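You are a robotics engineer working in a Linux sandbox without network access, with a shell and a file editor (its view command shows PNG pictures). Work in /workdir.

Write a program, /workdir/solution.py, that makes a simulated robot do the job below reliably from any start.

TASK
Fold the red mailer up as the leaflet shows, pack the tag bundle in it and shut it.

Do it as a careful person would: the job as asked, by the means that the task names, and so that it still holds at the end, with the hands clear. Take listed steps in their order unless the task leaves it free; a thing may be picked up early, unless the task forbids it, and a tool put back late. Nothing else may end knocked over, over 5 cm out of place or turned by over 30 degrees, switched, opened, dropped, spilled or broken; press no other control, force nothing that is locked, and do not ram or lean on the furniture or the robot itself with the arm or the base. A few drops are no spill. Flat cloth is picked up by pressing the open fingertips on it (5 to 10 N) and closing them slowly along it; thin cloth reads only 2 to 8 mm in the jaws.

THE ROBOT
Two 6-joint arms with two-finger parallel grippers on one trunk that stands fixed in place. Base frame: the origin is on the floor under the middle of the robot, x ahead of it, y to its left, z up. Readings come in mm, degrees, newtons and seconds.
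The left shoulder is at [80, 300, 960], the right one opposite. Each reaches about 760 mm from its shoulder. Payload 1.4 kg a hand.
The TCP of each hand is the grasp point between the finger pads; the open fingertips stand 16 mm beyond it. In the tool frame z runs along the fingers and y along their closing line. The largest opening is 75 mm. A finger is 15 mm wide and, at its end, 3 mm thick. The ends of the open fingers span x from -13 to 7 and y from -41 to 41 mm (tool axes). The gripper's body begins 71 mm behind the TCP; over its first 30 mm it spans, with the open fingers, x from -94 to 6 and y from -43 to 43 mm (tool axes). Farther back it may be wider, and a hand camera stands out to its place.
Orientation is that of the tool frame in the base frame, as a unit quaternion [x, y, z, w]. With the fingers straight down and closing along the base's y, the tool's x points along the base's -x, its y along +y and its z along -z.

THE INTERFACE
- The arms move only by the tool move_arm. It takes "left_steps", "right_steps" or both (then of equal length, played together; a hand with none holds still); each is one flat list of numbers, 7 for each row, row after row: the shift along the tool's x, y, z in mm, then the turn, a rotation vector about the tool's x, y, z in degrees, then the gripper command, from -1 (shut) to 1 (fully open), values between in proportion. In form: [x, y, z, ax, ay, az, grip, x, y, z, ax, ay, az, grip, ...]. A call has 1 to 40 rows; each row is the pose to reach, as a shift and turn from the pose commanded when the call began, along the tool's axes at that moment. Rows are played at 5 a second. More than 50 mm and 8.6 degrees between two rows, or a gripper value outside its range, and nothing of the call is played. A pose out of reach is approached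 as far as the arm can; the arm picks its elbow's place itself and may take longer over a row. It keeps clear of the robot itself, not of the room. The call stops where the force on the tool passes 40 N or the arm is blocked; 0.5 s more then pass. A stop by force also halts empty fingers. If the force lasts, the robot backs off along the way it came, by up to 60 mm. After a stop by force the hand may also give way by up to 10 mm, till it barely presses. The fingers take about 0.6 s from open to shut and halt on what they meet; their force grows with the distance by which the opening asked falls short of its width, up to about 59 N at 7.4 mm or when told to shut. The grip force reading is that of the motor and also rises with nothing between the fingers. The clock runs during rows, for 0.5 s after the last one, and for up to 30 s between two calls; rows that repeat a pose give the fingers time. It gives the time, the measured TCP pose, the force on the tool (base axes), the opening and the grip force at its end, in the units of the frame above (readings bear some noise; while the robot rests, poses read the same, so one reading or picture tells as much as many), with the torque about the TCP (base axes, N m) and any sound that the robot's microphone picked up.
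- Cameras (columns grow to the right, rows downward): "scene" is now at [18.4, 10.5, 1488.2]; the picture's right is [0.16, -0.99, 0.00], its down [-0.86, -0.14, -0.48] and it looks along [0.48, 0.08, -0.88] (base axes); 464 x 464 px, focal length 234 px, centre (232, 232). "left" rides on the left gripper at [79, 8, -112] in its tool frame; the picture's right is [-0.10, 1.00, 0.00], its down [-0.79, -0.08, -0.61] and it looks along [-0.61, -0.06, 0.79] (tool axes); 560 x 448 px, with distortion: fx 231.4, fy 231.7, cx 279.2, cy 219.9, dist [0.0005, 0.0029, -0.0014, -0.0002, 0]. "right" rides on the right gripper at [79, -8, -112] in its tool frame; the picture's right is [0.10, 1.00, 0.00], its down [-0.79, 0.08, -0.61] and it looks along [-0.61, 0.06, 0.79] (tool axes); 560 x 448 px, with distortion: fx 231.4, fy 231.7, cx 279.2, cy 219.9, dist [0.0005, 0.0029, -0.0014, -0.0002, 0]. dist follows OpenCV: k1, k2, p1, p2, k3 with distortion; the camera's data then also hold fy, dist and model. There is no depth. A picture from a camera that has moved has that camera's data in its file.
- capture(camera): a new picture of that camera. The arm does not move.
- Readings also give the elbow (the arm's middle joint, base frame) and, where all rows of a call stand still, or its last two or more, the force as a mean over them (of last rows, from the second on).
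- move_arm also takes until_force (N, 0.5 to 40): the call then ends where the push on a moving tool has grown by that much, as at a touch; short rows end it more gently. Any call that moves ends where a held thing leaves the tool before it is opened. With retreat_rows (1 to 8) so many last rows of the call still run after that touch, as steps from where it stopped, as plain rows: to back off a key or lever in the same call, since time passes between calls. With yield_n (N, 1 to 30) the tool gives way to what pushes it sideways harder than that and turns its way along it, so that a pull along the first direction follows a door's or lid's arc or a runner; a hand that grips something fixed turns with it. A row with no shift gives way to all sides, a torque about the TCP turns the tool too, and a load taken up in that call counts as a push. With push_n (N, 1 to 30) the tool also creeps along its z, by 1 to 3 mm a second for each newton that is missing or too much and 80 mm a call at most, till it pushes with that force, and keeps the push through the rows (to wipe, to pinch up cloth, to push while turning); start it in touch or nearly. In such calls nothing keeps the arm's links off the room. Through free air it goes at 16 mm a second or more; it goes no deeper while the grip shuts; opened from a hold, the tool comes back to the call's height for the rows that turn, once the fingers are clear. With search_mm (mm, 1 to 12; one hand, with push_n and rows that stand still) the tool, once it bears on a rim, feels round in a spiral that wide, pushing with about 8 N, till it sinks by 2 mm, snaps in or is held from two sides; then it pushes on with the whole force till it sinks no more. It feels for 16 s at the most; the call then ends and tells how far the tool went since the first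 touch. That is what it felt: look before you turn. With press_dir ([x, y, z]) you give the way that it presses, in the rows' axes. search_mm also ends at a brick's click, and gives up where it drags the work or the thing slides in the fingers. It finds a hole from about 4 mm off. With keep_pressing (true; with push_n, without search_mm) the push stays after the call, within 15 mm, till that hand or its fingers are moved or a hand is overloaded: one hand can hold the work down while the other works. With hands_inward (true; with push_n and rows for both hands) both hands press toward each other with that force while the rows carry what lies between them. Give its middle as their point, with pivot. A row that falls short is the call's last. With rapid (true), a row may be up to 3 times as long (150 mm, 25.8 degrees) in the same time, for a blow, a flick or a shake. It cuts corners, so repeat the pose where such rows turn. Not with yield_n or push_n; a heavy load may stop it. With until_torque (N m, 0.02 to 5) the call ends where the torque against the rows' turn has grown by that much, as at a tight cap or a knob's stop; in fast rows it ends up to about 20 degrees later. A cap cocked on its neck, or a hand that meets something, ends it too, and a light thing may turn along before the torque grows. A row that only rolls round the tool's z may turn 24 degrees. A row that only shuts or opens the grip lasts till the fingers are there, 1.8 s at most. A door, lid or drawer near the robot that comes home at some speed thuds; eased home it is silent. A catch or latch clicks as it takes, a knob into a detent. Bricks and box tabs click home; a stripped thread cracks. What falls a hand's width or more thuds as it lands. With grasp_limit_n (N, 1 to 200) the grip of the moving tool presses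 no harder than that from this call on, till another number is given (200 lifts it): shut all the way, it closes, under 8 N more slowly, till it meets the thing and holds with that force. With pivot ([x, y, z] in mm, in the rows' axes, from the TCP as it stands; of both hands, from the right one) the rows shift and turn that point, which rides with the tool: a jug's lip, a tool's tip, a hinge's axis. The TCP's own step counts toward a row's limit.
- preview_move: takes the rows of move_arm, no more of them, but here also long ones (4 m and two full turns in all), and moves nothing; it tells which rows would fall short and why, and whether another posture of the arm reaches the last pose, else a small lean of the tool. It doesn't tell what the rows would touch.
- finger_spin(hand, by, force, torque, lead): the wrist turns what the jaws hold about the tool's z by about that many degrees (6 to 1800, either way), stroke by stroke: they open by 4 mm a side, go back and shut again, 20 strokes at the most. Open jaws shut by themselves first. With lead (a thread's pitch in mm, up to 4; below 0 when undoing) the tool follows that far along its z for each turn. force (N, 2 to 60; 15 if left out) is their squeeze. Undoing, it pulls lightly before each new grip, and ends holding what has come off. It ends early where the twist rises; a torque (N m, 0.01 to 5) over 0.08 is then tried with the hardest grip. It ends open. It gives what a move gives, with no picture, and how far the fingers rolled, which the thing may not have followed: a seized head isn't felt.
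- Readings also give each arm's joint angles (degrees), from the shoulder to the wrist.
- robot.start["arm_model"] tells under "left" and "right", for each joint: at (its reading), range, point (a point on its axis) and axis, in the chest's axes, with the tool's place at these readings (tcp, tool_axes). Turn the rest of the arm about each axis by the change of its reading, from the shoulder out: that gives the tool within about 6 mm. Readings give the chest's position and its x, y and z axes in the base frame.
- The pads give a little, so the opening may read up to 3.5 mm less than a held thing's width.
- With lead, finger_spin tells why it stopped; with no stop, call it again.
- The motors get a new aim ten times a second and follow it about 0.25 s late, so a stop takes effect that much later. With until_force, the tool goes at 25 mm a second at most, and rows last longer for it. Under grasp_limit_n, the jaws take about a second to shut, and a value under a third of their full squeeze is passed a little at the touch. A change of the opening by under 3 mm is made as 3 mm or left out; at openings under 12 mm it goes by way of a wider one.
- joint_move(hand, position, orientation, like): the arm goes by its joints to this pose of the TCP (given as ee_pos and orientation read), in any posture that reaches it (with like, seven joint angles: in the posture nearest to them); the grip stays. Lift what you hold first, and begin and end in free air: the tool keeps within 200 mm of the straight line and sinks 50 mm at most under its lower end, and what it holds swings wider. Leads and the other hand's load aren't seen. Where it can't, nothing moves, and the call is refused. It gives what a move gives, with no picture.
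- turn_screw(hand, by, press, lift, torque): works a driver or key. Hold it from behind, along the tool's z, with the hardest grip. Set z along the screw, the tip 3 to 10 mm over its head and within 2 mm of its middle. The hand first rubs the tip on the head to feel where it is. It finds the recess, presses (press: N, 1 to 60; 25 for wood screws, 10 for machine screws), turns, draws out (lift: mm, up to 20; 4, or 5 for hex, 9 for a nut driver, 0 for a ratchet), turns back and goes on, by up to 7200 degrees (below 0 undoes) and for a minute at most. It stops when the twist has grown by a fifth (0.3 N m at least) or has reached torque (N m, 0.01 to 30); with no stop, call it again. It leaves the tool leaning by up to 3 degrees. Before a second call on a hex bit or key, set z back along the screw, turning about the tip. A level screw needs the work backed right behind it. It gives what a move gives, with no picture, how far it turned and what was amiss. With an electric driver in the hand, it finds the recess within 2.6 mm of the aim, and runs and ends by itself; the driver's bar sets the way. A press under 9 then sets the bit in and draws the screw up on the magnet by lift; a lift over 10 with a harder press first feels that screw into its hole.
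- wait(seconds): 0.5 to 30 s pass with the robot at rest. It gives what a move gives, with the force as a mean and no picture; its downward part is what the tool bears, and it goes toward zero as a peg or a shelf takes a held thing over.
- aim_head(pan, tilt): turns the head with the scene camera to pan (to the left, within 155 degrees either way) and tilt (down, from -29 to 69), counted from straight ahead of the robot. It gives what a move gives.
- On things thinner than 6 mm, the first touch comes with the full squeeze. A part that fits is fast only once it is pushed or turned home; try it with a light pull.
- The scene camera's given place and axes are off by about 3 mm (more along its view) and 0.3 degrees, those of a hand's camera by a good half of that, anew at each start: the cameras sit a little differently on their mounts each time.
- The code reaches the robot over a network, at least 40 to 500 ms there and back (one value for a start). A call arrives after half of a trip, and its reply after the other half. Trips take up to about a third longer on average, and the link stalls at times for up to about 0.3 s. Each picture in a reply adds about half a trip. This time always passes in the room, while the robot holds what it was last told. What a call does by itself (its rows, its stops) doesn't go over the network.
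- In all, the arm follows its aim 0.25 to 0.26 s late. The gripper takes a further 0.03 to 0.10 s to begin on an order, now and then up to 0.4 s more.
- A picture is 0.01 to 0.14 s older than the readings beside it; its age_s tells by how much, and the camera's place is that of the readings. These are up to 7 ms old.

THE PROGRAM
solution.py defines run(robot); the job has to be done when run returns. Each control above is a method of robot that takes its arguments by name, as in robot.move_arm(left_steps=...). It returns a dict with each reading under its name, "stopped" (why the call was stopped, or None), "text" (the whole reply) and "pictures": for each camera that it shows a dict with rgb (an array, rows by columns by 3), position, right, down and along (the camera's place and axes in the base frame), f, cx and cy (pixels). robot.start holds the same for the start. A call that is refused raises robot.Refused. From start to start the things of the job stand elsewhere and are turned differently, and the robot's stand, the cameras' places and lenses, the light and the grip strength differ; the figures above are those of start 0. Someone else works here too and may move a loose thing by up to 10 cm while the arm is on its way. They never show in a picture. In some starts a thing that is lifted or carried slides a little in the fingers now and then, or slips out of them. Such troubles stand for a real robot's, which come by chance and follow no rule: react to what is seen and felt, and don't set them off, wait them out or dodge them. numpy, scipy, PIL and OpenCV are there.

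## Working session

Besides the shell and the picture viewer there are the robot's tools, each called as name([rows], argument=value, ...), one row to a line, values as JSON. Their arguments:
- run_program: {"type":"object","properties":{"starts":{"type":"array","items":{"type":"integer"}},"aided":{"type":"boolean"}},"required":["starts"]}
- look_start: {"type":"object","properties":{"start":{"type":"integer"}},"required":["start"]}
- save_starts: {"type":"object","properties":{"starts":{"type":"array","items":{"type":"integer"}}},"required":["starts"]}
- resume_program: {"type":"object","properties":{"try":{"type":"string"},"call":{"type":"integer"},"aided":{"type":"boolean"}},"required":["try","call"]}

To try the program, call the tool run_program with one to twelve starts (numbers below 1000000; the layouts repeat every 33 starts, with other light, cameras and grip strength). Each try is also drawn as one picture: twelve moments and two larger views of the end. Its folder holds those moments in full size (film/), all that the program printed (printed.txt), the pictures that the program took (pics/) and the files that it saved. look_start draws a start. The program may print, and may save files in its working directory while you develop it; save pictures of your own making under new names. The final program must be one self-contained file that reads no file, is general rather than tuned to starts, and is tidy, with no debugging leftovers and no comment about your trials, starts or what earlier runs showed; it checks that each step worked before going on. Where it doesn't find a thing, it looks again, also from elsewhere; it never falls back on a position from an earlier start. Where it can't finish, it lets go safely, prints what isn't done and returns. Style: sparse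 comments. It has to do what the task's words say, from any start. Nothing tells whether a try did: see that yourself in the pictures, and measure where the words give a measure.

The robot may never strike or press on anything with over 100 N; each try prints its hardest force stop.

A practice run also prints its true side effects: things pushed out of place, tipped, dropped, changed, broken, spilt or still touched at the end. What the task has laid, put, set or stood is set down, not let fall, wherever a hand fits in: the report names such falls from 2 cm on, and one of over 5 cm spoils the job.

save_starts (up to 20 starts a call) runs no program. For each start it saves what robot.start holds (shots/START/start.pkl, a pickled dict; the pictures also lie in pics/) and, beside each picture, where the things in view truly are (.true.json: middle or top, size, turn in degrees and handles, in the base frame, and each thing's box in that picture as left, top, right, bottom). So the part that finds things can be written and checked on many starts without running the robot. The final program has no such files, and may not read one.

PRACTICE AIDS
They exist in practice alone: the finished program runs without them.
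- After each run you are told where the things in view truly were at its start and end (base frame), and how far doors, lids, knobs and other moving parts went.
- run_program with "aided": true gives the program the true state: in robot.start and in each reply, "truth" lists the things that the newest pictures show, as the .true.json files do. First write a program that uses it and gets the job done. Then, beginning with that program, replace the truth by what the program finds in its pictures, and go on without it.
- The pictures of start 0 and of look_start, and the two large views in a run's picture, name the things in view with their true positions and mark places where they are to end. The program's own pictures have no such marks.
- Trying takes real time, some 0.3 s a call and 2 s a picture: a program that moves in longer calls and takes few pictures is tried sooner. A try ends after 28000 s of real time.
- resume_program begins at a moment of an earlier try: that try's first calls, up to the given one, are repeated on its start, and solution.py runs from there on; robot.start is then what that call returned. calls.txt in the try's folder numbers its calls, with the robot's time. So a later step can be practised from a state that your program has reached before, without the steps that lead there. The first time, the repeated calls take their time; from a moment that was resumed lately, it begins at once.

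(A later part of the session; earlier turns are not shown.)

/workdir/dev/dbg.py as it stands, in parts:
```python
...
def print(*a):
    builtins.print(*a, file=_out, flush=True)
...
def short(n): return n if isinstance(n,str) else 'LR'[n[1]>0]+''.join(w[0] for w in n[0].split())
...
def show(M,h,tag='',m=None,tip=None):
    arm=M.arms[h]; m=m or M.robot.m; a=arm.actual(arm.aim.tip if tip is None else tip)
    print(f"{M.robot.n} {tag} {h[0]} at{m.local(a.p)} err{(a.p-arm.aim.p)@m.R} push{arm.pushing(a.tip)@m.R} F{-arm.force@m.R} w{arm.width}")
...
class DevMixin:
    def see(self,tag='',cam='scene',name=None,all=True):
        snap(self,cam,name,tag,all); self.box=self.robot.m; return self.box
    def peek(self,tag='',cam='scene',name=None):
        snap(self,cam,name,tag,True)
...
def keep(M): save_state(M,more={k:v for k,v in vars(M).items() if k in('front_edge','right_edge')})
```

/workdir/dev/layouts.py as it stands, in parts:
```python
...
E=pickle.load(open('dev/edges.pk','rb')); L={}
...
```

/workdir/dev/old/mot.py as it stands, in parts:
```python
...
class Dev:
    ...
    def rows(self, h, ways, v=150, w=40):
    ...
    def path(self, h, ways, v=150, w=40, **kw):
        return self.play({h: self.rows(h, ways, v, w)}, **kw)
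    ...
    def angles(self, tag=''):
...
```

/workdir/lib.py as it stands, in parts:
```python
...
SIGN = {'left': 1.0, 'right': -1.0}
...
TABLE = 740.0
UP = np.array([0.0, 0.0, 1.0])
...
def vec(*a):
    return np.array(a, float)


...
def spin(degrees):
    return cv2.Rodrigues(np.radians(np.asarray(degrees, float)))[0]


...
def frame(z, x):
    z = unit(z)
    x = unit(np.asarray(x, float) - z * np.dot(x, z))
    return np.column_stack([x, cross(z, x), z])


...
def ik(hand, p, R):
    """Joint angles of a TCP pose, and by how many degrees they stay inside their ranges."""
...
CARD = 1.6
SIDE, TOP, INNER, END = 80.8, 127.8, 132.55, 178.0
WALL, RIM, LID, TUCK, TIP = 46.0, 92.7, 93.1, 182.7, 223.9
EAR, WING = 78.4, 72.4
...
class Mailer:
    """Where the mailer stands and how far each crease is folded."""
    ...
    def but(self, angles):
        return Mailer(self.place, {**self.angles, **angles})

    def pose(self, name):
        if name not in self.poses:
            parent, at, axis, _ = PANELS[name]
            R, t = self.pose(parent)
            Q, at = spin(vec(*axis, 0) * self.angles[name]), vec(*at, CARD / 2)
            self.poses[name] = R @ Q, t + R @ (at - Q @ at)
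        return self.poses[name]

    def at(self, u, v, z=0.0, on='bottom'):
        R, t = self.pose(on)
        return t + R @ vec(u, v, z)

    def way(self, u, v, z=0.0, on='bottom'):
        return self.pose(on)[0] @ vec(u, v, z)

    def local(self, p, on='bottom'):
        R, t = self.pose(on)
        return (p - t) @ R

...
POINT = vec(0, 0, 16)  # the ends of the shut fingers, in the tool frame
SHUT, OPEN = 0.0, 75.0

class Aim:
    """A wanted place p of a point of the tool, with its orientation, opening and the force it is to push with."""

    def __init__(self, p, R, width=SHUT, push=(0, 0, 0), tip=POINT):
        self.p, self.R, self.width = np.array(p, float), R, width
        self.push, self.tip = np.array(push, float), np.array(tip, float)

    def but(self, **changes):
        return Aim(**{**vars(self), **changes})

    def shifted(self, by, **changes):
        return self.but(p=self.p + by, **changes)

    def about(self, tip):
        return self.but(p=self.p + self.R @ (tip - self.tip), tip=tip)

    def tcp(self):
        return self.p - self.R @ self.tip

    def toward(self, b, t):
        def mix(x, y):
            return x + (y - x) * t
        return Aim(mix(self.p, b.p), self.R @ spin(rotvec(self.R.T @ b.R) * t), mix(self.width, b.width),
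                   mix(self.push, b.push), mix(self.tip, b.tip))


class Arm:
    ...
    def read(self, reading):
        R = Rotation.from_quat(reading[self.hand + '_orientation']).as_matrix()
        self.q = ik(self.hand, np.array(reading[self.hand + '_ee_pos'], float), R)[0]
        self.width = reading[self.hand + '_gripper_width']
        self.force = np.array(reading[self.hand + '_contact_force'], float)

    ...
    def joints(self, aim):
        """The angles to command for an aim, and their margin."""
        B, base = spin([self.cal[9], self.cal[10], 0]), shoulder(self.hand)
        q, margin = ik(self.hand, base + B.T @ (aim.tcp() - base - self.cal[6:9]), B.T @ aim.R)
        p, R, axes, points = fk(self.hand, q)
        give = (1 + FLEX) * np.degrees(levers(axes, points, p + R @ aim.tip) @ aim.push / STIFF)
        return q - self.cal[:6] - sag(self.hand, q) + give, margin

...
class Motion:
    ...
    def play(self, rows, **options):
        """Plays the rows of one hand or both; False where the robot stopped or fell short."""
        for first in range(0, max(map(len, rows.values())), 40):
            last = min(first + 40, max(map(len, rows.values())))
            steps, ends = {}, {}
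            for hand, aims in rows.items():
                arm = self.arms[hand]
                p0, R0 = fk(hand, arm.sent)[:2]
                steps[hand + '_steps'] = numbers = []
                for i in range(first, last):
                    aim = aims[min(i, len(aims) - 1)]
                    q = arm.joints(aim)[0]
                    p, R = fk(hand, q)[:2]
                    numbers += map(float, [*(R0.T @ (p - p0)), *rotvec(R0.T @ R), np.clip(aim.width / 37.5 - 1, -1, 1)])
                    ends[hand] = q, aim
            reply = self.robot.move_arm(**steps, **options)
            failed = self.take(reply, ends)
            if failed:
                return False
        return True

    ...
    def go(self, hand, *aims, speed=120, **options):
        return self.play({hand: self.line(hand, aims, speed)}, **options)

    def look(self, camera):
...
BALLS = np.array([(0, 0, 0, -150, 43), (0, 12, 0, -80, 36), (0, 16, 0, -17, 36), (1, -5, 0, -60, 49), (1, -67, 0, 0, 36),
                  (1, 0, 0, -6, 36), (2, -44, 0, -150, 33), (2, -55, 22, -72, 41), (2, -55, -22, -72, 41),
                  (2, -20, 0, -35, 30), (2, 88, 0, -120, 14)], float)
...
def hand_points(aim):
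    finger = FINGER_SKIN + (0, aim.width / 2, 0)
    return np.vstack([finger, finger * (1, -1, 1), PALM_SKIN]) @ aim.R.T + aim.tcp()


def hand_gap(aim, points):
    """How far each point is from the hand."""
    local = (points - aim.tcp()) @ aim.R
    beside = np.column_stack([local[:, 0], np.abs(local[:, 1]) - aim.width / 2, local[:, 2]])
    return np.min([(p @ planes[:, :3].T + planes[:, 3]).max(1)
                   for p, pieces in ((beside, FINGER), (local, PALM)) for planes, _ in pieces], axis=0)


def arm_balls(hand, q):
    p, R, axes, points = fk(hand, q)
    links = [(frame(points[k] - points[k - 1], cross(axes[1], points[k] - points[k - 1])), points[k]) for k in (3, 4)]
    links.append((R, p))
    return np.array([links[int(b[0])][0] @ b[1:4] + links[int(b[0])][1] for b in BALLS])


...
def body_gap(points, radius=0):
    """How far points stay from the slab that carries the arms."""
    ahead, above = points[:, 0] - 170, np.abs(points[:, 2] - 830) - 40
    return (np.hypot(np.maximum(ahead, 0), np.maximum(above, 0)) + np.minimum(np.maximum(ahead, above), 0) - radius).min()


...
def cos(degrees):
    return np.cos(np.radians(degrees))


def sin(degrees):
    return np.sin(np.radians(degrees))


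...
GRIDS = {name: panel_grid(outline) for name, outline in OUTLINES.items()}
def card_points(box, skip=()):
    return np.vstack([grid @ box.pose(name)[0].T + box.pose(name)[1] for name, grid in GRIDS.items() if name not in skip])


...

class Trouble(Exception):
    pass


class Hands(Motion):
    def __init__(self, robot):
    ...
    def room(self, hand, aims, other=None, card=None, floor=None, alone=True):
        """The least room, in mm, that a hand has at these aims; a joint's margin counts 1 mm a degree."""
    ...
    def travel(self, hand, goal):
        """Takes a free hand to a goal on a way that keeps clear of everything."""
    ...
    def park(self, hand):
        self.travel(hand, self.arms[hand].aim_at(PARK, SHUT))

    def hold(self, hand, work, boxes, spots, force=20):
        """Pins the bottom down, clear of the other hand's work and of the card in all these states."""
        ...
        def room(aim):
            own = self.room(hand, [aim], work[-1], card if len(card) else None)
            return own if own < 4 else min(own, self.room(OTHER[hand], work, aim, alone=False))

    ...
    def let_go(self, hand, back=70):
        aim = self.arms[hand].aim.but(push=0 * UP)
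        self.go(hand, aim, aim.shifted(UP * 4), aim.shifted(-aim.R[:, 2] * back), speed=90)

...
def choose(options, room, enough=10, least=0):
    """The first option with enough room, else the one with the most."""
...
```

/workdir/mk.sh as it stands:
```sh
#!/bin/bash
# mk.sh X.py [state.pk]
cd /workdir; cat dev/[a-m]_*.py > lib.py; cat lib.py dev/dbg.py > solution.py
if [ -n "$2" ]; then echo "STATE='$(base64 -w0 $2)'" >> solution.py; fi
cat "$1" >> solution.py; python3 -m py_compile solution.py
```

```bash
cd /workdir && cat dev/layouts.py && python3 - <<'E'
import pickle,numpy as np
np.set_printoptions(precision=0,suppress=True,linewidth=200)
L=pickle.load(open('dev/layouts.pk','rb')); E=pickle.load(open('dev/edges.pk','rb'))
print(type(L),type(E))
for i in range(33):
    print(i,L[i],E[i])
E
```

```text
import json,pickle,numpy as np
E=pickle.load(open('dev/edges.pk','rb')); L={}
for i in range(33):
    th={}
    for c in ['scene','left','right']:
        for t in json.load(open(f'shots/{i}/pics/000_{c}.true.json'))['things']: th[t['name']]=t
    m=th.get('red mailer'); b=th.get('tag bundle')
    L[i]=dict(xe=float(E[i][0]),yr=float(E[i][1]),m=m and (*m['centre'][:2],m['yaw']),b=b and (*b['centre'][:2],b['yaw']))
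    print(i,L[i], b and b['size'], b and b['centre'][2])
pickle.dump(L,open('dev/layouts.pk','wb'))
print([k for k in th if 'mailer' not in k])
<class 'dict'> <class 'dict'>
0 {'xe': 224.0, 'yr': -170.0, 'm': (353.0, 194.0, -73.0), 'b': (480.0, -62.0, -123.0)} (np.float64(224.0), np.float64(-170.0))
1 {'xe': 374.0, 'yr': -162.0, 'm': (489.0, 232.0, -101.0), 'b': (594.0, -22.0, -15.0)} (np.float64(374.0), np.float64(-162.0))
2 {'xe': 316.0, 'yr': -122.0, 'm': (465.0, 103.0, 27.0), 'b': (714.0, -44.0, 168.0)} (np.float64(316.0), np.float64(-122.0))
3 {'xe': 266.0, 'yr': -214.0, 'm': (401.0, 114.0, -94.0), 'b': (529.0, -128.0, 156.0)} (np.float64(266.0), np.float64(-214.0))
4 {'xe': 220.0, 'yr': -268.0, 'm': (420.0, 75.0, 64.0), 'b': (427.0, -107.0, -152.0)} (np.float64(220.0), np.float64(-268.0))
5 {'xe': 378.0, 'yr': -126.0, 'm': (536.0, 289.0, 25.0), 'b': (541.0, 38.0, 135.0)} (np.float64(378.0), np.float64(-126.0))
6 {'xe': 264.0, 'yr': -164.0, 'm': (513.0, 269.0, 49.0), 'b': (513.0, 0.0, -33.0)} (np.float64(264.0), np.float64(-164.0))
7 {'xe': 318.0, 'yr': -320.0, 'm': (412.0, -82.0, -98.0), 'b': (615.0, -256.0, 4.0)} (np.float64(318.0), np.float64(-320.0))
8 {'xe': 322.0, 'yr': -266.0, 'm': (459.0, 138.0, -127.0), 'b': (562.0, -96.0, 175.0)} (np.float64(322.0), np.float64(-266.0))
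9 {'xe': 268.0, 'yr': -272.0, 'm': (395.0, 89.0, -124.0), 'b': (511.0, -142.0, -107.0)} (np.float64(268.0), np.float64(-272.0))
10 {'xe': 316.0, 'yr': -166.0, 'm': (424.0, 51.0, -104.0), 'b': (559.0, -182.0, 149.0)} (np.float64(316.0), np.float64(-166.0))
11 {'xe': 270.0, 'yr': -264.0, 'm': (410.0, -9.0, -77.0), 'b': (531.0, -178.0, 91.0)} (np.float64(270.0), np.float64(-264.0))
12 {'xe': 264.0, 'yr': -218.0, 'm': (384.0, 73.0, -112.0), 'b': (504.0, -100.0, 5.0)} (np.float64(264.0), np.float64(-218.0))
13 {'xe': 318.0, 'yr': -222.0, 'm': (482.0, 44.0, -93.0), 'b': (500.0, -129.0, -62.0)} (np.float64(318.0), np.float64(-222.0))
14 {'xe': 316.0, 'yr': -212.0, 'm': (459.0, 168.0, -108.0), 'b': (534.0, -122.0, 154.0)} (np.float64(316.0), np.float64(-212.0))
15 {'xe': 318.0, 'yr': -214.0, 'm': (483.0, 110.0, 21.0), 'b': (452.0, -50.0, -160.0)} (np.float64(318.0), np.float64(-214.0))
16 {'xe': 268.0, 'yr': -164.0, 'm': (486.0, 150.0, 4.0), 'b': (503.0, -116.0, 162.0)} (np.float64(268.0), np.float64(-164.0))
17 {'xe': 312.0, 'yr': -108.0, 'm': (478.0, 256.0, 179.0), 'b': (576.0, -62.0, -14.0)} (np.float64(312.0), np.float64(-108.0))
18 {'xe': 374.0, 'yr': -218.0, 'm': (477.0, 133.0, -86.0), 'b': (647.0, -98.0, 128.0)} (np.float64(374.0), np.float64(-218.0))
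19 {'xe': 320.0, 'yr': -118.0, 'm': (458.0, 193.0, -116.0), 'b': (717.0, -10.0, 155.0)} (np.float64(320.0), np.float64(-118.0))
20 {'xe': 416.0, 'yr': -210.0, 'm': (564.0, 176.0, 66.0), 'b': (598.0, -95.0, 145.0)} (np.float64(416.0), np.float64(-210.0))
21 {'xe': 320.0, 'yr': -212.0, 'm': (466.0, 245.0, -125.0), 'b': (604.0, -105.0, -56.0)} (np.float64(320.0), np.float64(-212.0))
22 {'xe': 368.0, 'yr': -112.0, 'm': (501.0, 202.0, -86.0), 'b': (656.0, 15.0, -73.0)} (np.float64(368.0), np.float64(-112.0))
23 {'xe': 366.0, 'yr': -166.0, 'm': (500.0, 230.0, -139.0), 'b': (678.0, -84.0, 133.0)} (np.float64(366.0), np.float64(-166.0))
24 {'xe': 222.0, 'yr': -268.0, 'm': (335.0, 23.0, -57.0), 'b': (492.0, -140.0, -151.0)} (np.float64(222.0), np.float64(-268.0))
25 {'xe': 262.0, 'yr': -162.0, 'm': (528.0, 80.0, 56.0), 'b': (631.0, -77.0, -162.0)} (np.float64(262.0), np.float64(-162.0))
26 {'xe': 322.0, 'yr': -98.0, 'm': (477.0, 16.0, 71.0), 'b': (614.0, -168.0, -17.0)} (np.float64(322.0), np.float64(-98.0))
27 {'xe': 214.0, 'yr': -218.0, 'm': (359.0, 238.0, -46.0), 'b': (430.0, -114.0, 21.0)} (np.float64(214.0), np.float64(-218.0))
28 {'xe': 322.0, 'yr': -116.0, 'm': (471.0, 118.0, -132.0), 'b': (630.0, -123.0, -115.0)} (np.float64(322.0), np.float64(-116.0))
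29 {'xe': 276.0, 'yr': -172.0, 'm': (463.0, 235.0, 177.0), 'b': (509.0, -85.0, 156.0)} (np.float64(276.0), np.float64(-172.0))
30 {'xe': 414.0, 'yr': -218.0, 'm': (498.0, 155.0, -83.0), 'b': (572.0, -93.0, 93.0)} (np.float64(414.0), np.float64(-218.0))
31 {'xe': 276.0, 'yr': -166.0, 'm': (425.0, 91.0, -78.0), 'b': (543.0, -61.0, 91.0)} (np.float64(276.0), np.float64(-166.0))
32 {'xe': 268.0, 'yr': -214.0, 'm': (454.0, 115.0, 7.0), 'b': (408.0, -133.0, -107.0)} (np.float64(268.0), np.float64(-214.0))
```

```bash
cd /workdir
python3 - <<'E'
import re
p='/workdir/dev/d_arm.py'; s=open(p).read()
s=s.replace("""        \"\"\"Plays the rows of one hand or both; False where the robot stopped or fell short.\"\"\"
""","""        \"\"\"Plays the rows of one hand or both; False where the robot stopped or fell short.\"\"\"
        for hand, aims in rows.items():
            if min(self.arms[hand].joints(aim)[1] for aim in aims) < 0:
                raise Trouble(f"the {hand} arm doesn't reach")
""")
s=s.replace("class Aim:","class Trouble(Exception):\n    pass\n\n\nclass Aim:")
open(p,'w').write(s)
p='/workdir/dev/f_hands.py'; s=open(p).read()
s=s.replace("class Trouble(Exception):\n    pass\n\n\n",'''def facing(hand, p, z, x, most=106):
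    """An orientation with z as given and x as near to the wanted way as the wrist can roll."""
    R = frame(z, x)
    for _ in range(4):
        roll = ik(hand, p - R @ POINT, R)[0][5]
        R = R @ spin([0, 0, SIGN[hand] * (roll - np.clip(roll, -most, most))])
    return R


''')
open(p,'w').write(s)
E
cat > /tmp/t.py <<'E'
import sys; sys.path.insert(0,'/workdir')
exec(open('/workdir/lib.py').read())
np.set_printoptions(precision=0,suppress=True,linewidth=200)
for xc,yc in ((410,0),(410,50),(410,100),(470,0),(470,100)):
  m=Mailer((xc,yc,-90),{'front':60,'back':60,'lid':-19})
  for h,s in (('left',-1),('right',1)):
    for name,t in (('front ear',-1),('back ear',1)):
      n=(name,s); out=[]
      for e in (-20,20,60,90,125,158):
        a=60-15*max(e-110,0)/50
        b=m.but({n:e,name.split()[0]:a}); p=b.at(s*(EAR+29),t*(WALL+15),-3,n)
        az=np.interp(e,(0,90,160),(-10,0,35))
        z=m.way(-s*cos(az)*sin(38),t*sin(az)*sin(38),-cos(38)); R=facing(h,p,z,m.way(-s,0)); A=Aim(p,R,tip=vec(1,0,16))
        q,mg=ik(h,A.tcp(),R); own=GRIDS[n]@b.pose(n)[0].T+b.pose(n)[1]
        out.append(f"{np.degrees(np.arccos(R[:,0]@frame(z,m.way(-s,0))[:,0]-1e-9)):.0f}/{mg:.0f}/{hand_gap(A,own).min():.0f}/{hand_gap(A,card_points(b,[n])).min():.0f}/{min(body_gap(hand_points(A)),body_gap(arm_balls(h,q)[:7],BALLS[:7,4])):.0f}")
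      print(xc,yc,h,name,out)
E
./mk.sh dev/x1.py; python3 /tmp/t.py
```

```text
410 0 left front ear ['0/15/-2/13/106', '0/17/-1/12/129', '0/15/1/20/153', '0/13/0/23/164', '3/12/3/17/171', '5/12/4/11/169']
410 0 left back ear ['0/20/-2/13/224', '0/20/-2/12/221', '0/18/1/20/214', '0/15/3/23/205', '1/12/3/16/180', '2/12/4/10/159']
410 0 right front ear ['0/15/-2/13/106', '0/17/-2/12/129', '0/15/-0/20/153', '0/13/2/23/164', '3/12/3/17/171', '5/12/3/11/169']
410 0 right back ear ['0/20/-3/13/224', '0/20/-1/12/221', '0/18/2/20/214', '0/15/2/23/205', '1/12/2/16/180', '2/12/3/10/159']
410 50 left front ear ['0/28/-2/13/114', '0/29/-1/12/137', '0/27/1/20/159', '0/23/0/23/169', '0/20/3/17/167', '0/16/5/10/163']
410 50 left back ear ['0/28/-2/13/226', '0/29/-2/12/223', '0/27/1/20/219', '0/24/3/23/210', '0/20/3/16/184', '0/17/4/11/159']
410 50 right front ear ['8/13/-1/10/105', '6/12/-2/12/128', '7/12/-0/19/152', '10/13/2/21/165', '12/13/3/18/179', '13/13/3/11/181']
410 50 right back ear ['1/12/-3/13/219', '1/12/-1/12/217', '3/12/2/20/211', '6/12/2/22/203', '8/12/2/16/181', '9/12/3/10/163']
410 100 left front ear ['0/40/-2/13/119', '0/41/-1/12/139', '0/38/1/20/159', '0/35/0/23/169', '0/30/3/17/167', '0/25/5/10/163']
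410 100 left back ear ['0/36/-2/13/227', '0/37/-2/12/223', '0/36/1/20/220', '0/34/3/23/215', '0/30/3/16/190', '0/25/4/11/163']
410 100 right front ear ['17/13/-1/10/108', '15/13/-2/12/130', '16/13/1/18/155', '18/13/1/21/167', '21/13/3/19/179', '21/13/3/11/181']
410 100 right back ear ['8/12/-3/16/215', '9/12/-1/12/213', '11/13/2/20/208', '14/13/1/20/203', '15/13/2/16/181', '14/13/3/10/168']
470 0 left front ear ['0/18/-2/13/158', '0/19/-1/12/182', '0/17/1/20/200', '0/15/0/23/207', '0/12/3/17/222', '2/12/5/11/225']
470 0 left back ear ['0/19/-2/13/240', '0/21/-2/12/237', '0/19/1/20/231', '0/17/3/23/228', '0/14/3/16/216', '0/12/4/11/200']
470 0 right front ear ['0/18/-2/13/158', '0/19/-2/12/182', '0/17/-0/20/200', '0/15/2/23/207', '0/12/3/17/222', '2/12/4/10/225']
470 0 right back ear ['0/19/-3/13/240', '0/21/-1/12/237', '0/19/2/20/231', '0/17/2/23/228', '0/14/2/16/216', '0/12/3/11/200']
470 100 left front ear ['0/39/-2/13/173', '0/39/-1/12/192', '0/37/1/20/209', '0/34/0/23/217', '0/29/3/17/227', '0/26/5/10/223']
470 100 left back ear ['0/13/-2/13/242', '0/24/-2/12/239', '0/35/1/20/235', '0/33/3/23/232', '0/29/3/16/222', '0/26/4/11/206']
470 100 right front ear ['13/13/-1/10/158', '11/13/-2/12/178', '12/13/0/18/196', '14/13/1/21/205', '16/13/3/18/212', '16/13/3/11/212']
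470 100 right back ear ['5/12/-3/15/230', '6/12/-1/12/228', '8/12/2/20/223', '10/12/2/21/219', '11/12/2/17/208', '11/12/3/11/199']
```

```bash
cd /workdir && cat > dev/k_job.py <<'E'


# ---------------------------------------------------------------- the job

LENGTH = {'front': 157, 'back': 157, 'lid': 145, 'tuck': 137, 'outer': 93, 'top': 87, 'ear': 43, 'wing': 83}
WORKER = {-1: 'left', 1: 'right'}


def moment(kind, angle):
    """What it takes to fold a crease so far, in N mm."""
    return 0.028 * LENGTH[kind] * np.clip(0.41 * angle + 8, 0, max(angle, 0))


def pad(R, toward, width):
    """The end of the pad of the finger that lies toward a side."""
    return vec(1, np.sign(R[:, 1] @ toward) * width / 2, 16)


class Job(Hands):
    def pry(self, hand, edge, angles):
        """Lifts a flat flap by the friction of a pad on its cut edge, and lets it spring back."""
        def pushed(angle, along, down=0, out=0):
            aim, inward = edge(angle)
            return aim.shifted(-inward * out, push=inward * along - UP * down)
        self.travel(hand, pushed(0, 0, out=4).shifted(UP * 30))
        self.go(hand, pushed(0, 0, out=4).shifted(UP * 3), speed=80)
        self.play({hand: [pushed(0, *x) for x in ((0, 1, 4), (0, 6, 4), (0, 6, 4), (3, 6, 2), (6, 5), (8.5, 5), (8.5, 5), (6, 3),
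                                                   (4, 1))] + [pushed(a, 3.5) for a in angles]})
        self.go(hand, pushed(angles[-1], 0), pushed(angles[-1], 0, out=25))

    def lid_grip(self, box, back, bend, depth=55, width=SHUT, push=0 * UP):
        box = box.but({'back': back, 'lid': bend})
        return Aim(box.at(0, LID, CARD / 2, 'lid'), frame(box.way(0, -1, 0, 'lid'), box.way(-1, 0)), width, push, vec(1, 0, 16 + depth))

    def back_wall(self):
        box, hand = self.box, 'left'

        def edge(chord):
            R, r = frame(box.way(0, -sin(4), -cos(4)), box.way(-1, 0)), TIP - WALL - chord ** 2 / 400
            return (Aim(box.at(0, WALL + r * cos(chord), r * sin(chord) + 0.2), R, 70, tip=pad(R, box.way(0, 1), 70)),
                    box.way(0, -cos(chord), -sin(chord)))

        def folded(back, bend, share=1.0):
            force = (moment('back', back) + moment('lid', -bend)) / (LID - WALL)
            return self.lid_grip(box, back, bend, push=share * force * box.way(0, -sin(back), cos(back)))

        self.hold('right', [edge(0)[0], edge(40)[0], folded(90, 0), folded(140, -45)], [box.but({'back': 140, 'lid': -45})],
                  [(0, -18), (15, -18)])
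        for _ in range(5):
            self.pry(hand, edge, np.r_[1:12:1.5, 13:41:2])
            box = self.see()
            tip = box.local(box.at(0, TIP, 0, 'tuck'))
            if tip[2] > 15:
                break
        else:
            raise Trouble("the lid doesn't lift")
        R = frame(box.way(0, -sin(55), -cos(55)), box.way(-1, 0))
        under = Aim(box.at(0, tip[1] + 12, max(tip[2] - 20, 4)), R, 50, tip=pad(R, box.way(0, 1), 50))
        self.travel(hand, under.shifted(box.way(0, 10, 30)))
        up = box.way(0, -sin(37), cos(37))
        self.go(hand, under, under.shifted(box.way(0, -36)), self.lid_grip(box, 22, 14, 105, 50).shifted(up * 23),
                self.lid_grip(box, 24, 14, 55, 30).shifted(up * 13), *[self.lid_grip(box, 24, 14)] * 3, speed=60)
        if self.arms[hand].width < 0.3:
            print('lid width', self.arms[hand].width)
        self.go(hand, *[folded(*x) for x in ((40, 10), (65, 0), (90, 0), (110, -20), (125, -35), (140, -45))], speed=70)
        self.go(hand, folded(120, -30, 0.5), folded(100, -15, 0), folded(85, -3, 0), speed=70)
        self.box = box.but({'back': 85, 'lid': -3, 'tuck': 0})

    def front_work(self, box, s=-1):
        R = frame(box.way(-0.1 * s, 0.17, -1), box.way(s, 0))

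        def wall(angle, share=1.0):
            width = np.interp(angle, (0, 40, 90), (75, 70, 30))
            if angle < 80:
                p, push = box.at(s * 42, -WALL - 45.5 * cos(angle), 0.8 + 45.5 * sin(angle)) + R[:, 2] * 8, box.way(0, 4)
            else:
                p = box.but({'front': angle}).at(s * 42, -WALL - 38, 0, 'front')
                push = moment('front', angle) / 38 * box.way(0, sin(angle), cos(angle))
            return Aim(p, R, width, push * share, pad(R, box.way(0, -1), width))
        return wall

    def to_edge(self, goal):
        """Drags the blank by its lid till the front wall sticks out over the table's edge."""
        box = self.box
        self.let_go('right')
        self.park('right')
        path = [Mailer(box.place + (goal - box.place) * t, box.angles) for t in np.linspace(0, 1, 21)]
        self.play({'left': [self.lid_grip(b, 85, -3).shifted(UP) for b in path]})
        self.box = box = path[-1]
        wall = self.front_work(box)
        self.hold('right', [self.lid_grip(box, 85, -3)] + [wall(a) for a in range(0, 141, 24)], [box.but({'front': a}) for a in (90, 140)],
                  [(40, 22), (25, 22)])
        self.go('left', self.lid_grip(box, 85, -3, width=40), self.lid_grip(box, 78, -8, 100, 60), self.lid_grip(box, 78, -8, 150, 60), speed=80)
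        self.box = box.but({'back': 68, 'lid': -19})
        self.park('left')

    def front_wall(self):
        box, hand = self.box, 'left'
        wall = self.front_work(box)
        start = wall(0, 0).shifted(box.way(0, -7))
        self.travel(hand, start.shifted(UP * 40))
        self.go(hand, start, speed=80)
        self.go(hand, wall(0), speed=30)
        self.play({hand: [wall(a) for a in range(0, 141, 5)] + [wall(a, 0) for a in range(135, 80, -10)]})
        self.box = box.but({'front': 80})

    def wall_grip(self, box, u, angle, width=SHUT):
        box = box.but({'front': angle})
        return Aim(box.at(u, -WALL - 22, CARD / 2, 'front'), frame(box.way(0, 1, 0, 'front'), box.way(np.sign(u), 0)), width)

    def to_bench(self, goal):
        """Drags the box by its front wall to where the hands have room."""
        box = self.box
        self.go('left', self.wall_grip(box, -42, 78, 30), *[self.wall_grip(box, -42, 78)] * 3, speed=60, grasp_limit_n=30)
        self.let_go('right')
        self.park('right')
        steps = int(np.abs(goal - box.place).max() / 12) + 2
        self.play({'left': [self.wall_grip(Mailer(box.place + (goal - box.place) * t), -42, 78) for t in np.linspace(0, 1, steps)]})
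        self.box = box = Mailer(goal, {**box.angles, 'front': 72})
        self.go('left', self.wall_grip(box, -42, 72), self.wall_grip(box, -42, 72, 30), self.wall_grip(box, -42, 72, 30), speed=60)
        self.let_go('left')

    def ear_work(self, s, wall):
        box, hand, name, t = self.box, WORKER[s], (wall + ' ear', s), 1 if wall == 'back' else -1

        def ear(angle, share=1.0):
            bent = box.but({name: angle, wall: np.interp(angle, (0, 110, 160), (box.angles[wall], 58, 45))})
            p, turn = bent.at(s * (EAR + 29), t * (WALL + 15), -4, name), np.interp(angle, (0, 90, 160), (-10, 0, 35))
            R = facing(hand, p, box.way(-s * cos(turn) * sin(38), t * sin(turn) * sin(38), -cos(38)), box.way(-s, 0))
            return Aim(p, R, SHUT, share * moment('ear', angle) / 29 * bent.way(0, 0, 1, name), vec(1, 0, 16))
        return ear

    def fold_ear(self, s, wall):
        hand, ear = WORKER[s], self.ear_work(s, wall)
        first = self.box.angles[wall + ' ear', s] - 25
        self.travel(hand, ear(first, 0).shifted(-40 * ear(first).R[:, 2]))
        self.go(hand, ear(first, 0))
        self.play({hand: [ear(a) for a in np.linspace(first + 10, 160, 19)]})
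        self.peek()
        self.play({hand: [ear(a, 0) for a in range(150, 50, -15)]})
        self.let_go(hand, 50)

    def side_work(self, s):
        box = self.box

        def edge(angle):
            R = frame(box.way(-s * sin(4), 0, -cos(4)), box.way(0, -1))
            return (Aim(box.at(s * (131 + 47 * cos(angle)), -22, 47 * sin(angle) + 0.2), R, 40, tip=pad(R, box.way(s, 0), 40)),
                    box.way(-s * cos(angle), 0, -sin(angle)))

        def roll(outer, over, lean=0, width=SHUT, share=1.0, gap=None):
            """One finger on the inner wall, which is turned by over against the outer wall."""
            bent = box.but({('outer', s): outer, ('top', s): over / 2, ('inner', s): over / 2})
            p, R = bent.at(s * (INNER + 23), -6, 0, ('inner', s)), frame(box.way(-s * sin(lean), sin(12), -cos(lean)), box.way(0, -1))
            arms = [box.local(p) - box.local(bent.at(s * u, 0, 0.8, on)) for u, on in ((SIDE, 'bottom'), (130, ('top', s)))]
            force = np.linalg.solve([(-a[2], s * a[0]) for a in arms], [moment('outer', outer), moment('top', over / 2)])
            force *= share * min(1, 4.5 / max(np.linalg.norm(force), 1e-6))
            if gap is not None:
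                width = SIDE + CARD / 2 + gap - s * box.local(p)[0]
            tip = pad(R, box.way(-s, 0), width + np.interp(outer + over, (170, 200), (5.6, 0))) + (4, 0, 0)
            return Aim(p, R, width, box.way(s * force[0], 0, force[1]), tip)
        return edge, roll

    def hold_for(self, s):
        edge, roll = self.side_work(s)
        work = [edge(0)[0], edge(76)[0], roll(0, 25, 50), roll(50, 54, 35), roll(90, 66, 0, 50), roll(90, 145, 0, 40)]
        self.hold(WORKER[-s], work, [self.box.but({('outer', s): 90, ('top', s): 45, ('inner', s): 45})], [(-s * 10, 0), (-s * 25, 0)])

    def raise_side(self, s):
        hand = WORKER[s]
        for _ in range(5):
            self.pry(hand, self.side_work(s)[0], np.arange(4, 77, 6))
            box = self.see()
            if box.at(s * END, 0, 0, ('inner', s))[2] > TABLE + 11:
                break
        else:
            raise Trouble("a side doesn't lift")
        roll = self.side_work(s)[1]
        under = roll(0, 25, 50, share=0)
        self.travel(hand, under.shifted(box.way(s * 45, 0, 25)))
        self.go(hand, under.shifted(box.way(s * 30, 0)), under, roll(10, 42, 50, share=0.5), roll(35, 50, 45), roll(50, 54, 35),
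                roll(65, 58, 22), roll(80, 63, 10), roll(90, 66), roll(90, 66, 0, 50), roll(90, 66, 0, 50), roll(91, 90, 0, 50),
                roll(91, 105, 0, 50), speed=50)
        self.box = box.but({('outer', s): 90, ('top', s): 60, ('inner', s): 45, ('front ear', s): 90, ('back ear', s): 90})

    def press_ears(self, s):
        """Stands the front and back walls upright by pressing down the ears of one side."""
        box, hand = self.box, WORKER[s]
        ears = (box.angles['front ear', s] + box.angles['back ear', s]) / 2
        first = min(box.angles['front'], box.angles['back'])

        def skis(R, angle, force=0):
            p = box.local(box.but({'front': angle, ('front ear', s): ears}).at(s * (EAR + 33), -WALL - 34.5, 0.8, ('front ear', s)))
            return Aim(box.at(p[0], 0, p[2]), R, min(OPEN, -2 * p[1] * (R[:, 1] @ box.way(0, 1)) * s - 6), -UP * force, vec(-21, 0, 0))

        ways = (box.way(-s * cos(turn), sin(turn)) for turn in (0, -10, -20, 10, -30))
        R = choose((frame(way * sin(42) - UP * cos(42), way) for way in ways), lambda R: self.room(hand, [skis(R, first), skis(R, 90)]), 6)
        self.travel(hand, skis(R, first).shifted(UP * 30))
        self.go(hand, skis(R, first).shifted(UP * 3), skis(R, first, 7), skis(R, first, 7), speed=50)
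        self.peek('touch', hand, 'a')
        self.play({hand: [skis(R, a, 11) for a in np.linspace(first, 92, 7)]})
        self.box = box.but({'front': 90, 'back': 90})

    def lock_side(self, s):
        hand, roll = WORKER[s], self.side_work(s)[1]
        self.go(hand, roll(91, 120, 0, 50), roll(91, 135, 0, 45), roll(90, 145, 0, 40), roll(90, 155, share=0, gap=1), speed=40)
        pinch = Aim(self.box.at(s * 77.6, -6, 17), roll(90, 150).R)
        self.peek('155')
        self.go(hand, pinch.but(width=14), *[pinch] * 4, grasp_limit_n=20)
        self.peek('pinched', hand, 'b')
        self.go(hand, pinch.but(width=30), pinch.but(width=30))
        self.let_go(hand)
E
cat > dev/x1.py <<'E'
def main(M,S):
    M.front_edge=270; M.see('start')
    M.back_wall(); M.peek('back'); M.to_edge(vec(350,100,-90)); M.see('edge'); M.front_wall(); M.peek('front'); M.to_bench(vec(410,100,-90)); M.see('bench'); keep(M)
    for s in (-1,1):
        box=M.box; work=[M.ear_work(s,w)(a) for w in ('front','back') for a in (-25,60,110,160)]
        M.hold(WORKER[-s],work,[box],[(-s*10,0),(-s*25,0)])
        for w in ('front','back'):
            M.fold_ear(s,w); M.see(w)
        M.let_go(WORKER[-s]); M.park(WORKER[-s]); M.park(WORKER[s])
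    M.see(); keep(M)
E
./mk.sh dev/x1.py runs/026_start11/state34.pk
```

```text
(no output)
```

resume_program(try="026_start11", call=62, aided=true)

```text
start 11: the program ran to its end; ended at 178 s after 22 calls; force stops 0; side effects: tag mailer lid is still touched; picture: runs/036_start11/film.png
truly, at the start (base frame, mm): red mailer middle [410.0, -9.0, 741.0], turned -77.0 degrees; tag bundle middle [531.0, -178.0, 751.0], turned 91.0 degrees; red mailer inside top [414.0, -8.0, 742.0], turned -77.0 degrees; red mailer left front ear middle [323.0, 72.0, 741.0], turned to -0.0 degrees (shut 90.0, open 0.0); red mailer left wall top middle [382.0, 118.0, 741.0], turned to -0.0 degrees (shut 90.0, open 0.0); red mailer left outer wall middle [388.0, 93.0, 741.0], turned to -0.0 degrees (shut 90.0, open 0.0); red mailer left inner wall middle [376.0, 143.0, 741.0], turned to 0.0 degrees (shut 90.0, open 0.0); red mailer front wall middle [343.0, -24.0, 741.0], turned to 0.0 degrees (shut 90.0, open 0.0); red mailer left back ear middle [455.0, 101.0, 741.0], turned to 0.0 degrees (shut 90.0, open 0.0); red mailer back wall middle [478.0, 6.0, 741.0], turned to -0.0 degrees (shut 90.0, open 0.0); red mailer left lid wing middle [527.0, 109.0, 741.0], turned to 0.0 degrees (shut 90.0, open 0.0); red mailer right front ear middle [365.0, -119.0, 741.0], turned to -0.0 degrees (shut 90.0, open 0.0); red mailer lid middle [545.0, 21.0, 741.0], turned to -0.0 degrees (shut 90.0, open 0.0); red mailer right outer wall middle [433.0, -111.0, 741.0], turned to -0.0 degrees (shut 90.0, open 0.0); red mailer right back ear middle [498.0, -90.0, 741.0], turned to 0.0 degrees (shut 90.0, open 0.0); red mailer right wall top middle [439.0, -136.0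, 741.0], turned to -0.0 degrees (shut 90.0, open 0.0)
truly, at the end (base frame, mm): red mailer middle [364.0, 101.0, 741.0], turned -90.0 degrees; tag bundle middle [533.0, -178.0, 751.0], turned 90.0 degrees; red mailer inside top [368.0, 101.0, 742.0], turned -90.0 degrees; red mailer lid middle [407.0, 102.0, 832.0], turned to -18.9 degrees (shut 90.0, open 0.0); red mailer tuck flap middle [416.0, 102.0, 896.0], turned to -1.2 degrees (shut 90.0, open 0.0); red mailer right lid wing middle [407.0, 12.0, 833.0], turned to 0.1 degrees (shut 90.0, open 0.0); red mailer left lid wing middle [406.0, 191.0, 833.0], turned to 0.1 degrees (shut 90.0, open 0.0); red mailer back wall middle [405.0, 102.0, 764.0], turned to 101.2 degrees (shut 90.0, open 0.0); red mailer right back ear middle [406.0, 4.0, 762.0], turned to -0.9 degrees (shut 90.0, open 0.0); red mailer left back ear middle [405.0, 200.0, 762.0], turned to -0.9 degrees (shut 90.0, open 0.0); red mailer right outer wall middle [364.0, -3.0, 741.0], turned to 0.1 degrees (shut 90.0, open 0.0); red mailer left outer wall middle [363.0, 206.0, 741.0], turned to 0.0 degrees (shut 90.0, open 0.0); red mailer front wall middle [295.0, 101.0, 741.0], turned to 0.0 degrees (shut 90.0, open 0.0); red mailer right front ear middle [297.0, 3.0, 741.0], turned to 0.0 degrees (shut 90.0, open 0.0); red mailer left front ear middle [295.0, 199.0, 741.0], turned to 0.0 degrees (shut 90.0, open 0.0); red mailer right inner wall middle [365.0, -54.0, 741.0], turned to 0.0 degrees (shut 90.0, open 0.0)
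truly, parts that move: red mailer left front ear turns from 90 (shut) to 0 (open) degrees: -0 at the start, -0 to -0 on the way, 0 at the end; red mailer left wall top turns from 90 (shut) to 0 (open) degrees: -0 at the start, -0 to -0 on the way, -0 at the end; red mailer left outer wall turns from 90 (shut) to 0 (open) degrees: -0 at the start, -0 to -0 on the way, 0 at the end; red mailer left inner wall turns from 90 (shut) to 0 (open) degrees: 0 at the start, 0 to 0 on the way, -0 at the end; red mailer front wall turns from 90 (shut) to 0 (open) degrees: 0 at the start, 0 to 0 on the way, 0 at the end; red mailer left back ear turns from 90 (shut) to 0 (open) degrees: 0 at the start, -7.2 to 0.1 on the way, -0.9 at the end; red mailer back wall turns from 90 (shut) to 0 (open) degrees: -0 at the start, -0 to 142.4 on the way, 101.2 at the end; red mailer left lid wing turns from 90 (shut) to 0 (open) degrees: 0 at the start, 0 to 0.2 on the way, 0.1 at the end
```

```bash
cd /workdir && ./o
```

```text
runs/036_start11
     start [375.7 116.9  -5.3]  
      [375.8 117.2  -5.3]  tuck=1
      [375.8 117.2  -5.3]  lid=6
     back [375.8 117.1  -5.4]  back=96 lid=-16 tuck=-1
Traceback (most recent call last):
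  File "solution.py", line 1047, in run
    main(M,S)
    ~~~~^^^^^
  File "solution.py", line 1054, in main
    M.back_wall(); M.peek('back'); M.to_edge(vec(350,100,-90)); M.see('edge'); M.front_wall(); M.peek('front'); M.to_bench(vec(410,100,-90)); M.see('bench'); keep(M)
                                   ~~~~~~~~~^^^^^^^^^^^^^^^^^^
  File "solution.py", line 817, in to_edge
    self.hold('right', [self.lid_grip(box, 85, -3)] + [wall(a) for a in range(0, 141, 24)], [box.but({'front': a}) for a in (90, 140)],
    ~~~~~~~~~^^^^^^^^^^^^^^^^^^^^^^^^^^^^^^^^^^^^^^^^^^^^^^^^^^^^^^^^^^^^^^^^^^^^^^^^^^^^^^^^^^^^^^^^^^^^^^^^^^^^^^^^^^^^^^^^^^^^^^^^^^
  File "solution.py", line 661, in hold
    aim = choose(options(), room)
  File "solution.py", line 725, in choose
    raise Trouble('no room for the hands')
<run_path>.Trouble: no room for the hands

[ 18.3  11.5 -13.8  -2.5 146.5 191.5  24.4 -24.9 126.5]
```

```bash
cd /workdir && cat > dev/x1.py <<'E'
def main(M,S):
    M.front_edge=270; box=M.see('start'); hand='left'
    def edge(chord):
        R, r = frame(box.way(0, -sin(4), -cos(4)), box.way(-1, 0)), TIP - WALL - chord ** 2 / 400
        return (Aim(box.at(0, WALL + r * cos(chord), r * sin(chord) + 0.2), R, 70, tip=pad(R, box.way(0, 1), 70)), box.way(0, -cos(chord), -sin(chord)))
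    M.hold('right', [edge(0)[0], edge(40)[0]], [box.but({'back': 140, 'lid': -45})],[(0, -18), (15, -18)]); keep(M)
    def pushed(angle, along, down=0, out=0):
        aim, inward = edge(angle)
        return aim.shifted(-inward * out, push=inward * along - UP * down)
    def tell(tag):
        show(M,hand,tag); M.look('scene'); b=S.m; print('       tip',box.local(b.at(0,TIP,0,'tuck')),{k:S.ang[k] for k in('back','lid','tuck')},b.place)
    for seq in (((0, 1, 4), (0, 6, 4), (0, 6, 4), (3, 6, 2), (6, 5), (8.5, 5), (8.5, 5), (6, 3),(4, 1)),((0,2,6),(0,2,6),(2,2),(3.5,1.5))):
        M.travel(hand, pushed(0, 0, out=4).shifted(UP * 30)); M.go(hand, pushed(0, 0, out=4).shifted(UP * 3), speed=80)
        for x in seq: M.play({hand:[pushed(0,*x)]}); tell(x)
        for a in (1,2,4,7,11,16,22,30,40): M.play({hand:[pushed(a,3.5)]}); tell(a)
        M.go(hand, pushed(40, 0), pushed(40, 0, out=25)); tell('rest')
E
./mk.sh dev/x1.py runs/026_start11/state34.pk
```

```text
(no output)
```

resume_program(try="026_start11", call=62, aided=true)

```text
start 11: the program ran to its end; ended at 169 s after 74 calls; force stops 0; side effects: tag mailer is still touched; picture: runs/037_start11/film.png
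truly, at the start (base frame, mm): red mailer middle [410.0, -9.0, 741.0], turned -77.0 degrees; tag bundle middle [531.0, -178.0, 751.0], turned 91.0 degrees; red mailer inside top [414.0, -8.0, 742.0], turned -77.0 degrees; red mailer left front ear middle [323.0, 72.0, 741.0], turned to -0.0 degrees (shut 90.0, open 0.0); red mailer left wall top middle [382.0, 118.0, 741.0], turned to -0.0 degrees (shut 90.0, open 0.0); red mailer left outer wall middle [388.0, 93.0, 741.0], turned to -0.0 degrees (shut 90.0, open 0.0); red mailer left inner wall middle [376.0, 143.0, 741.0], turned to 0.0 degrees (shut 90.0, open 0.0); red mailer front wall middle [343.0, -24.0, 741.0], turned to 0.0 degrees (shut 90.0, open 0.0); red mailer left back ear middle [455.0, 101.0, 741.0], turned to 0.0 degrees (shut 90.0, open 0.0); red mailer back wall middle [478.0, 6.0, 741.0], turned to -0.0 degrees (shut 90.0, open 0.0); red mailer left lid wing middle [527.0, 109.0, 741.0], turned to 0.0 degrees (shut 90.0, open 0.0); red mailer right front ear middle [365.0, -119.0, 741.0], turned to -0.0 degrees (shut 90.0, open 0.0); red mailer lid middle [545.0, 21.0, 741.0], turned to -0.0 degrees (shut 90.0, open 0.0); red mailer right outer wall middle [433.0, -111.0, 741.0], turned to -0.0 degrees (shut 90.0, open 0.0); red mailer right back ear middle [498.0, -90.0, 741.0], turned to 0.0 degrees (shut 90.0, open 0.0); red mailer right wall top middle [439.0, -136.0, 741.0], turned to -0.0 degrees (shut 90.0, open 0.0)
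truly, at the end (base frame, mm): red mailer middle [376.0, 117.0, 741.0], turned -5.0 degrees; red mailer inside top [376.0, 121.0, 742.0], turned -5.0 degrees; red mailer front wall middle [369.0, 48.0, 741.0], turned to 0.0 degrees (shut 90.0, open 0.0); red mailer back wall middle [382.0, 186.0, 741.0], turned to 0.0 degrees (shut 90.0, open 0.0); red mailer left front ear middle [272.0, 59.0, 741.0], turned to 0.0 degrees (shut 90.0, open 0.0); red mailer right front ear middle [467.0, 40.0, 741.0], turned to 0.0 degrees (shut 90.0, open 0.0); red mailer left outer wall middle [272.0, 127.0, 741.0], turned to 0.1 degrees (shut 90.0, open 0.0); red mailer right outer wall middle [480.0, 107.0, 741.0], turned to 0.0 degrees (shut 90.0, open 0.0); red mailer left wall top middle [246.0, 129.0, 741.0], turned to -0.0 degrees (shut 90.0, open 0.0); red mailer tuck flap middle [395.0, 318.0, 755.0], turned to 0.6 degrees (shut 90.0, open 0.0); red mailer right wall top middle [505.0, 105.0, 741.0], turned to 0.3 degrees (shut 90.0, open 0.0); red mailer left back ear middle [285.0, 193.0, 741.0], turned to 0.1 degrees (shut 90.0, open 0.0); red mailer right back ear middle [479.0, 175.0, 741.0], turned to 0.1 degrees (shut 90.0, open 0.0); red mailer lid middle [389.0, 254.0, 746.0], turned to 7.0 degrees (shut 90.0, open 0.0); red mailer left inner wall middle [221.0, 131.0, 741.0], turned to -0.0 degrees (shut 90.0, open 0.0); red mailer right inner wall middle [530.0, 102.0, 741.0], turned to 0.0 degrees (shut 90.0, open 0.0)
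truly, parts that move: red mailer left front ear turns from 90 (shut) to 0 (open) degrees: -0 at the start, -0 to -0 on the way, 0 at the end; red mailer left wall top turns from 90 (shut) to 0 (open) degrees: -0 at the start, -0 to -0 on the way, -0 at the end; red mailer left outer wall turns from 90 (shut) to 0 (open) degrees: -0 at the start, -0 to 0.1 on the way, 0.1 at the end; red mailer left inner wall turns from 90 (shut) to 0 (open) degrees: 0 at the start, 0 to 0 on the way, -0 at the end; red mailer front wall turns from 90 (shut) to 0 (open) degrees: 0 at the start, 0 to 0 on the way, 0 at the end; red mailer left back ear turns from 90 (shut) to 0 (open) degrees: 0 at the start, 0 to 0.1 on the way, 0.1 at the end; red mailer back wall turns from 90 (shut) to 0 (open) degrees: -0 at the start, -0 to 15.6 on the way, 0 at the end; red mailer left lid wing turns from 90 (shut) to 0 (open) degrees: 0 at the start, 0 to 0.2 on the way, 0.1 at the end
```

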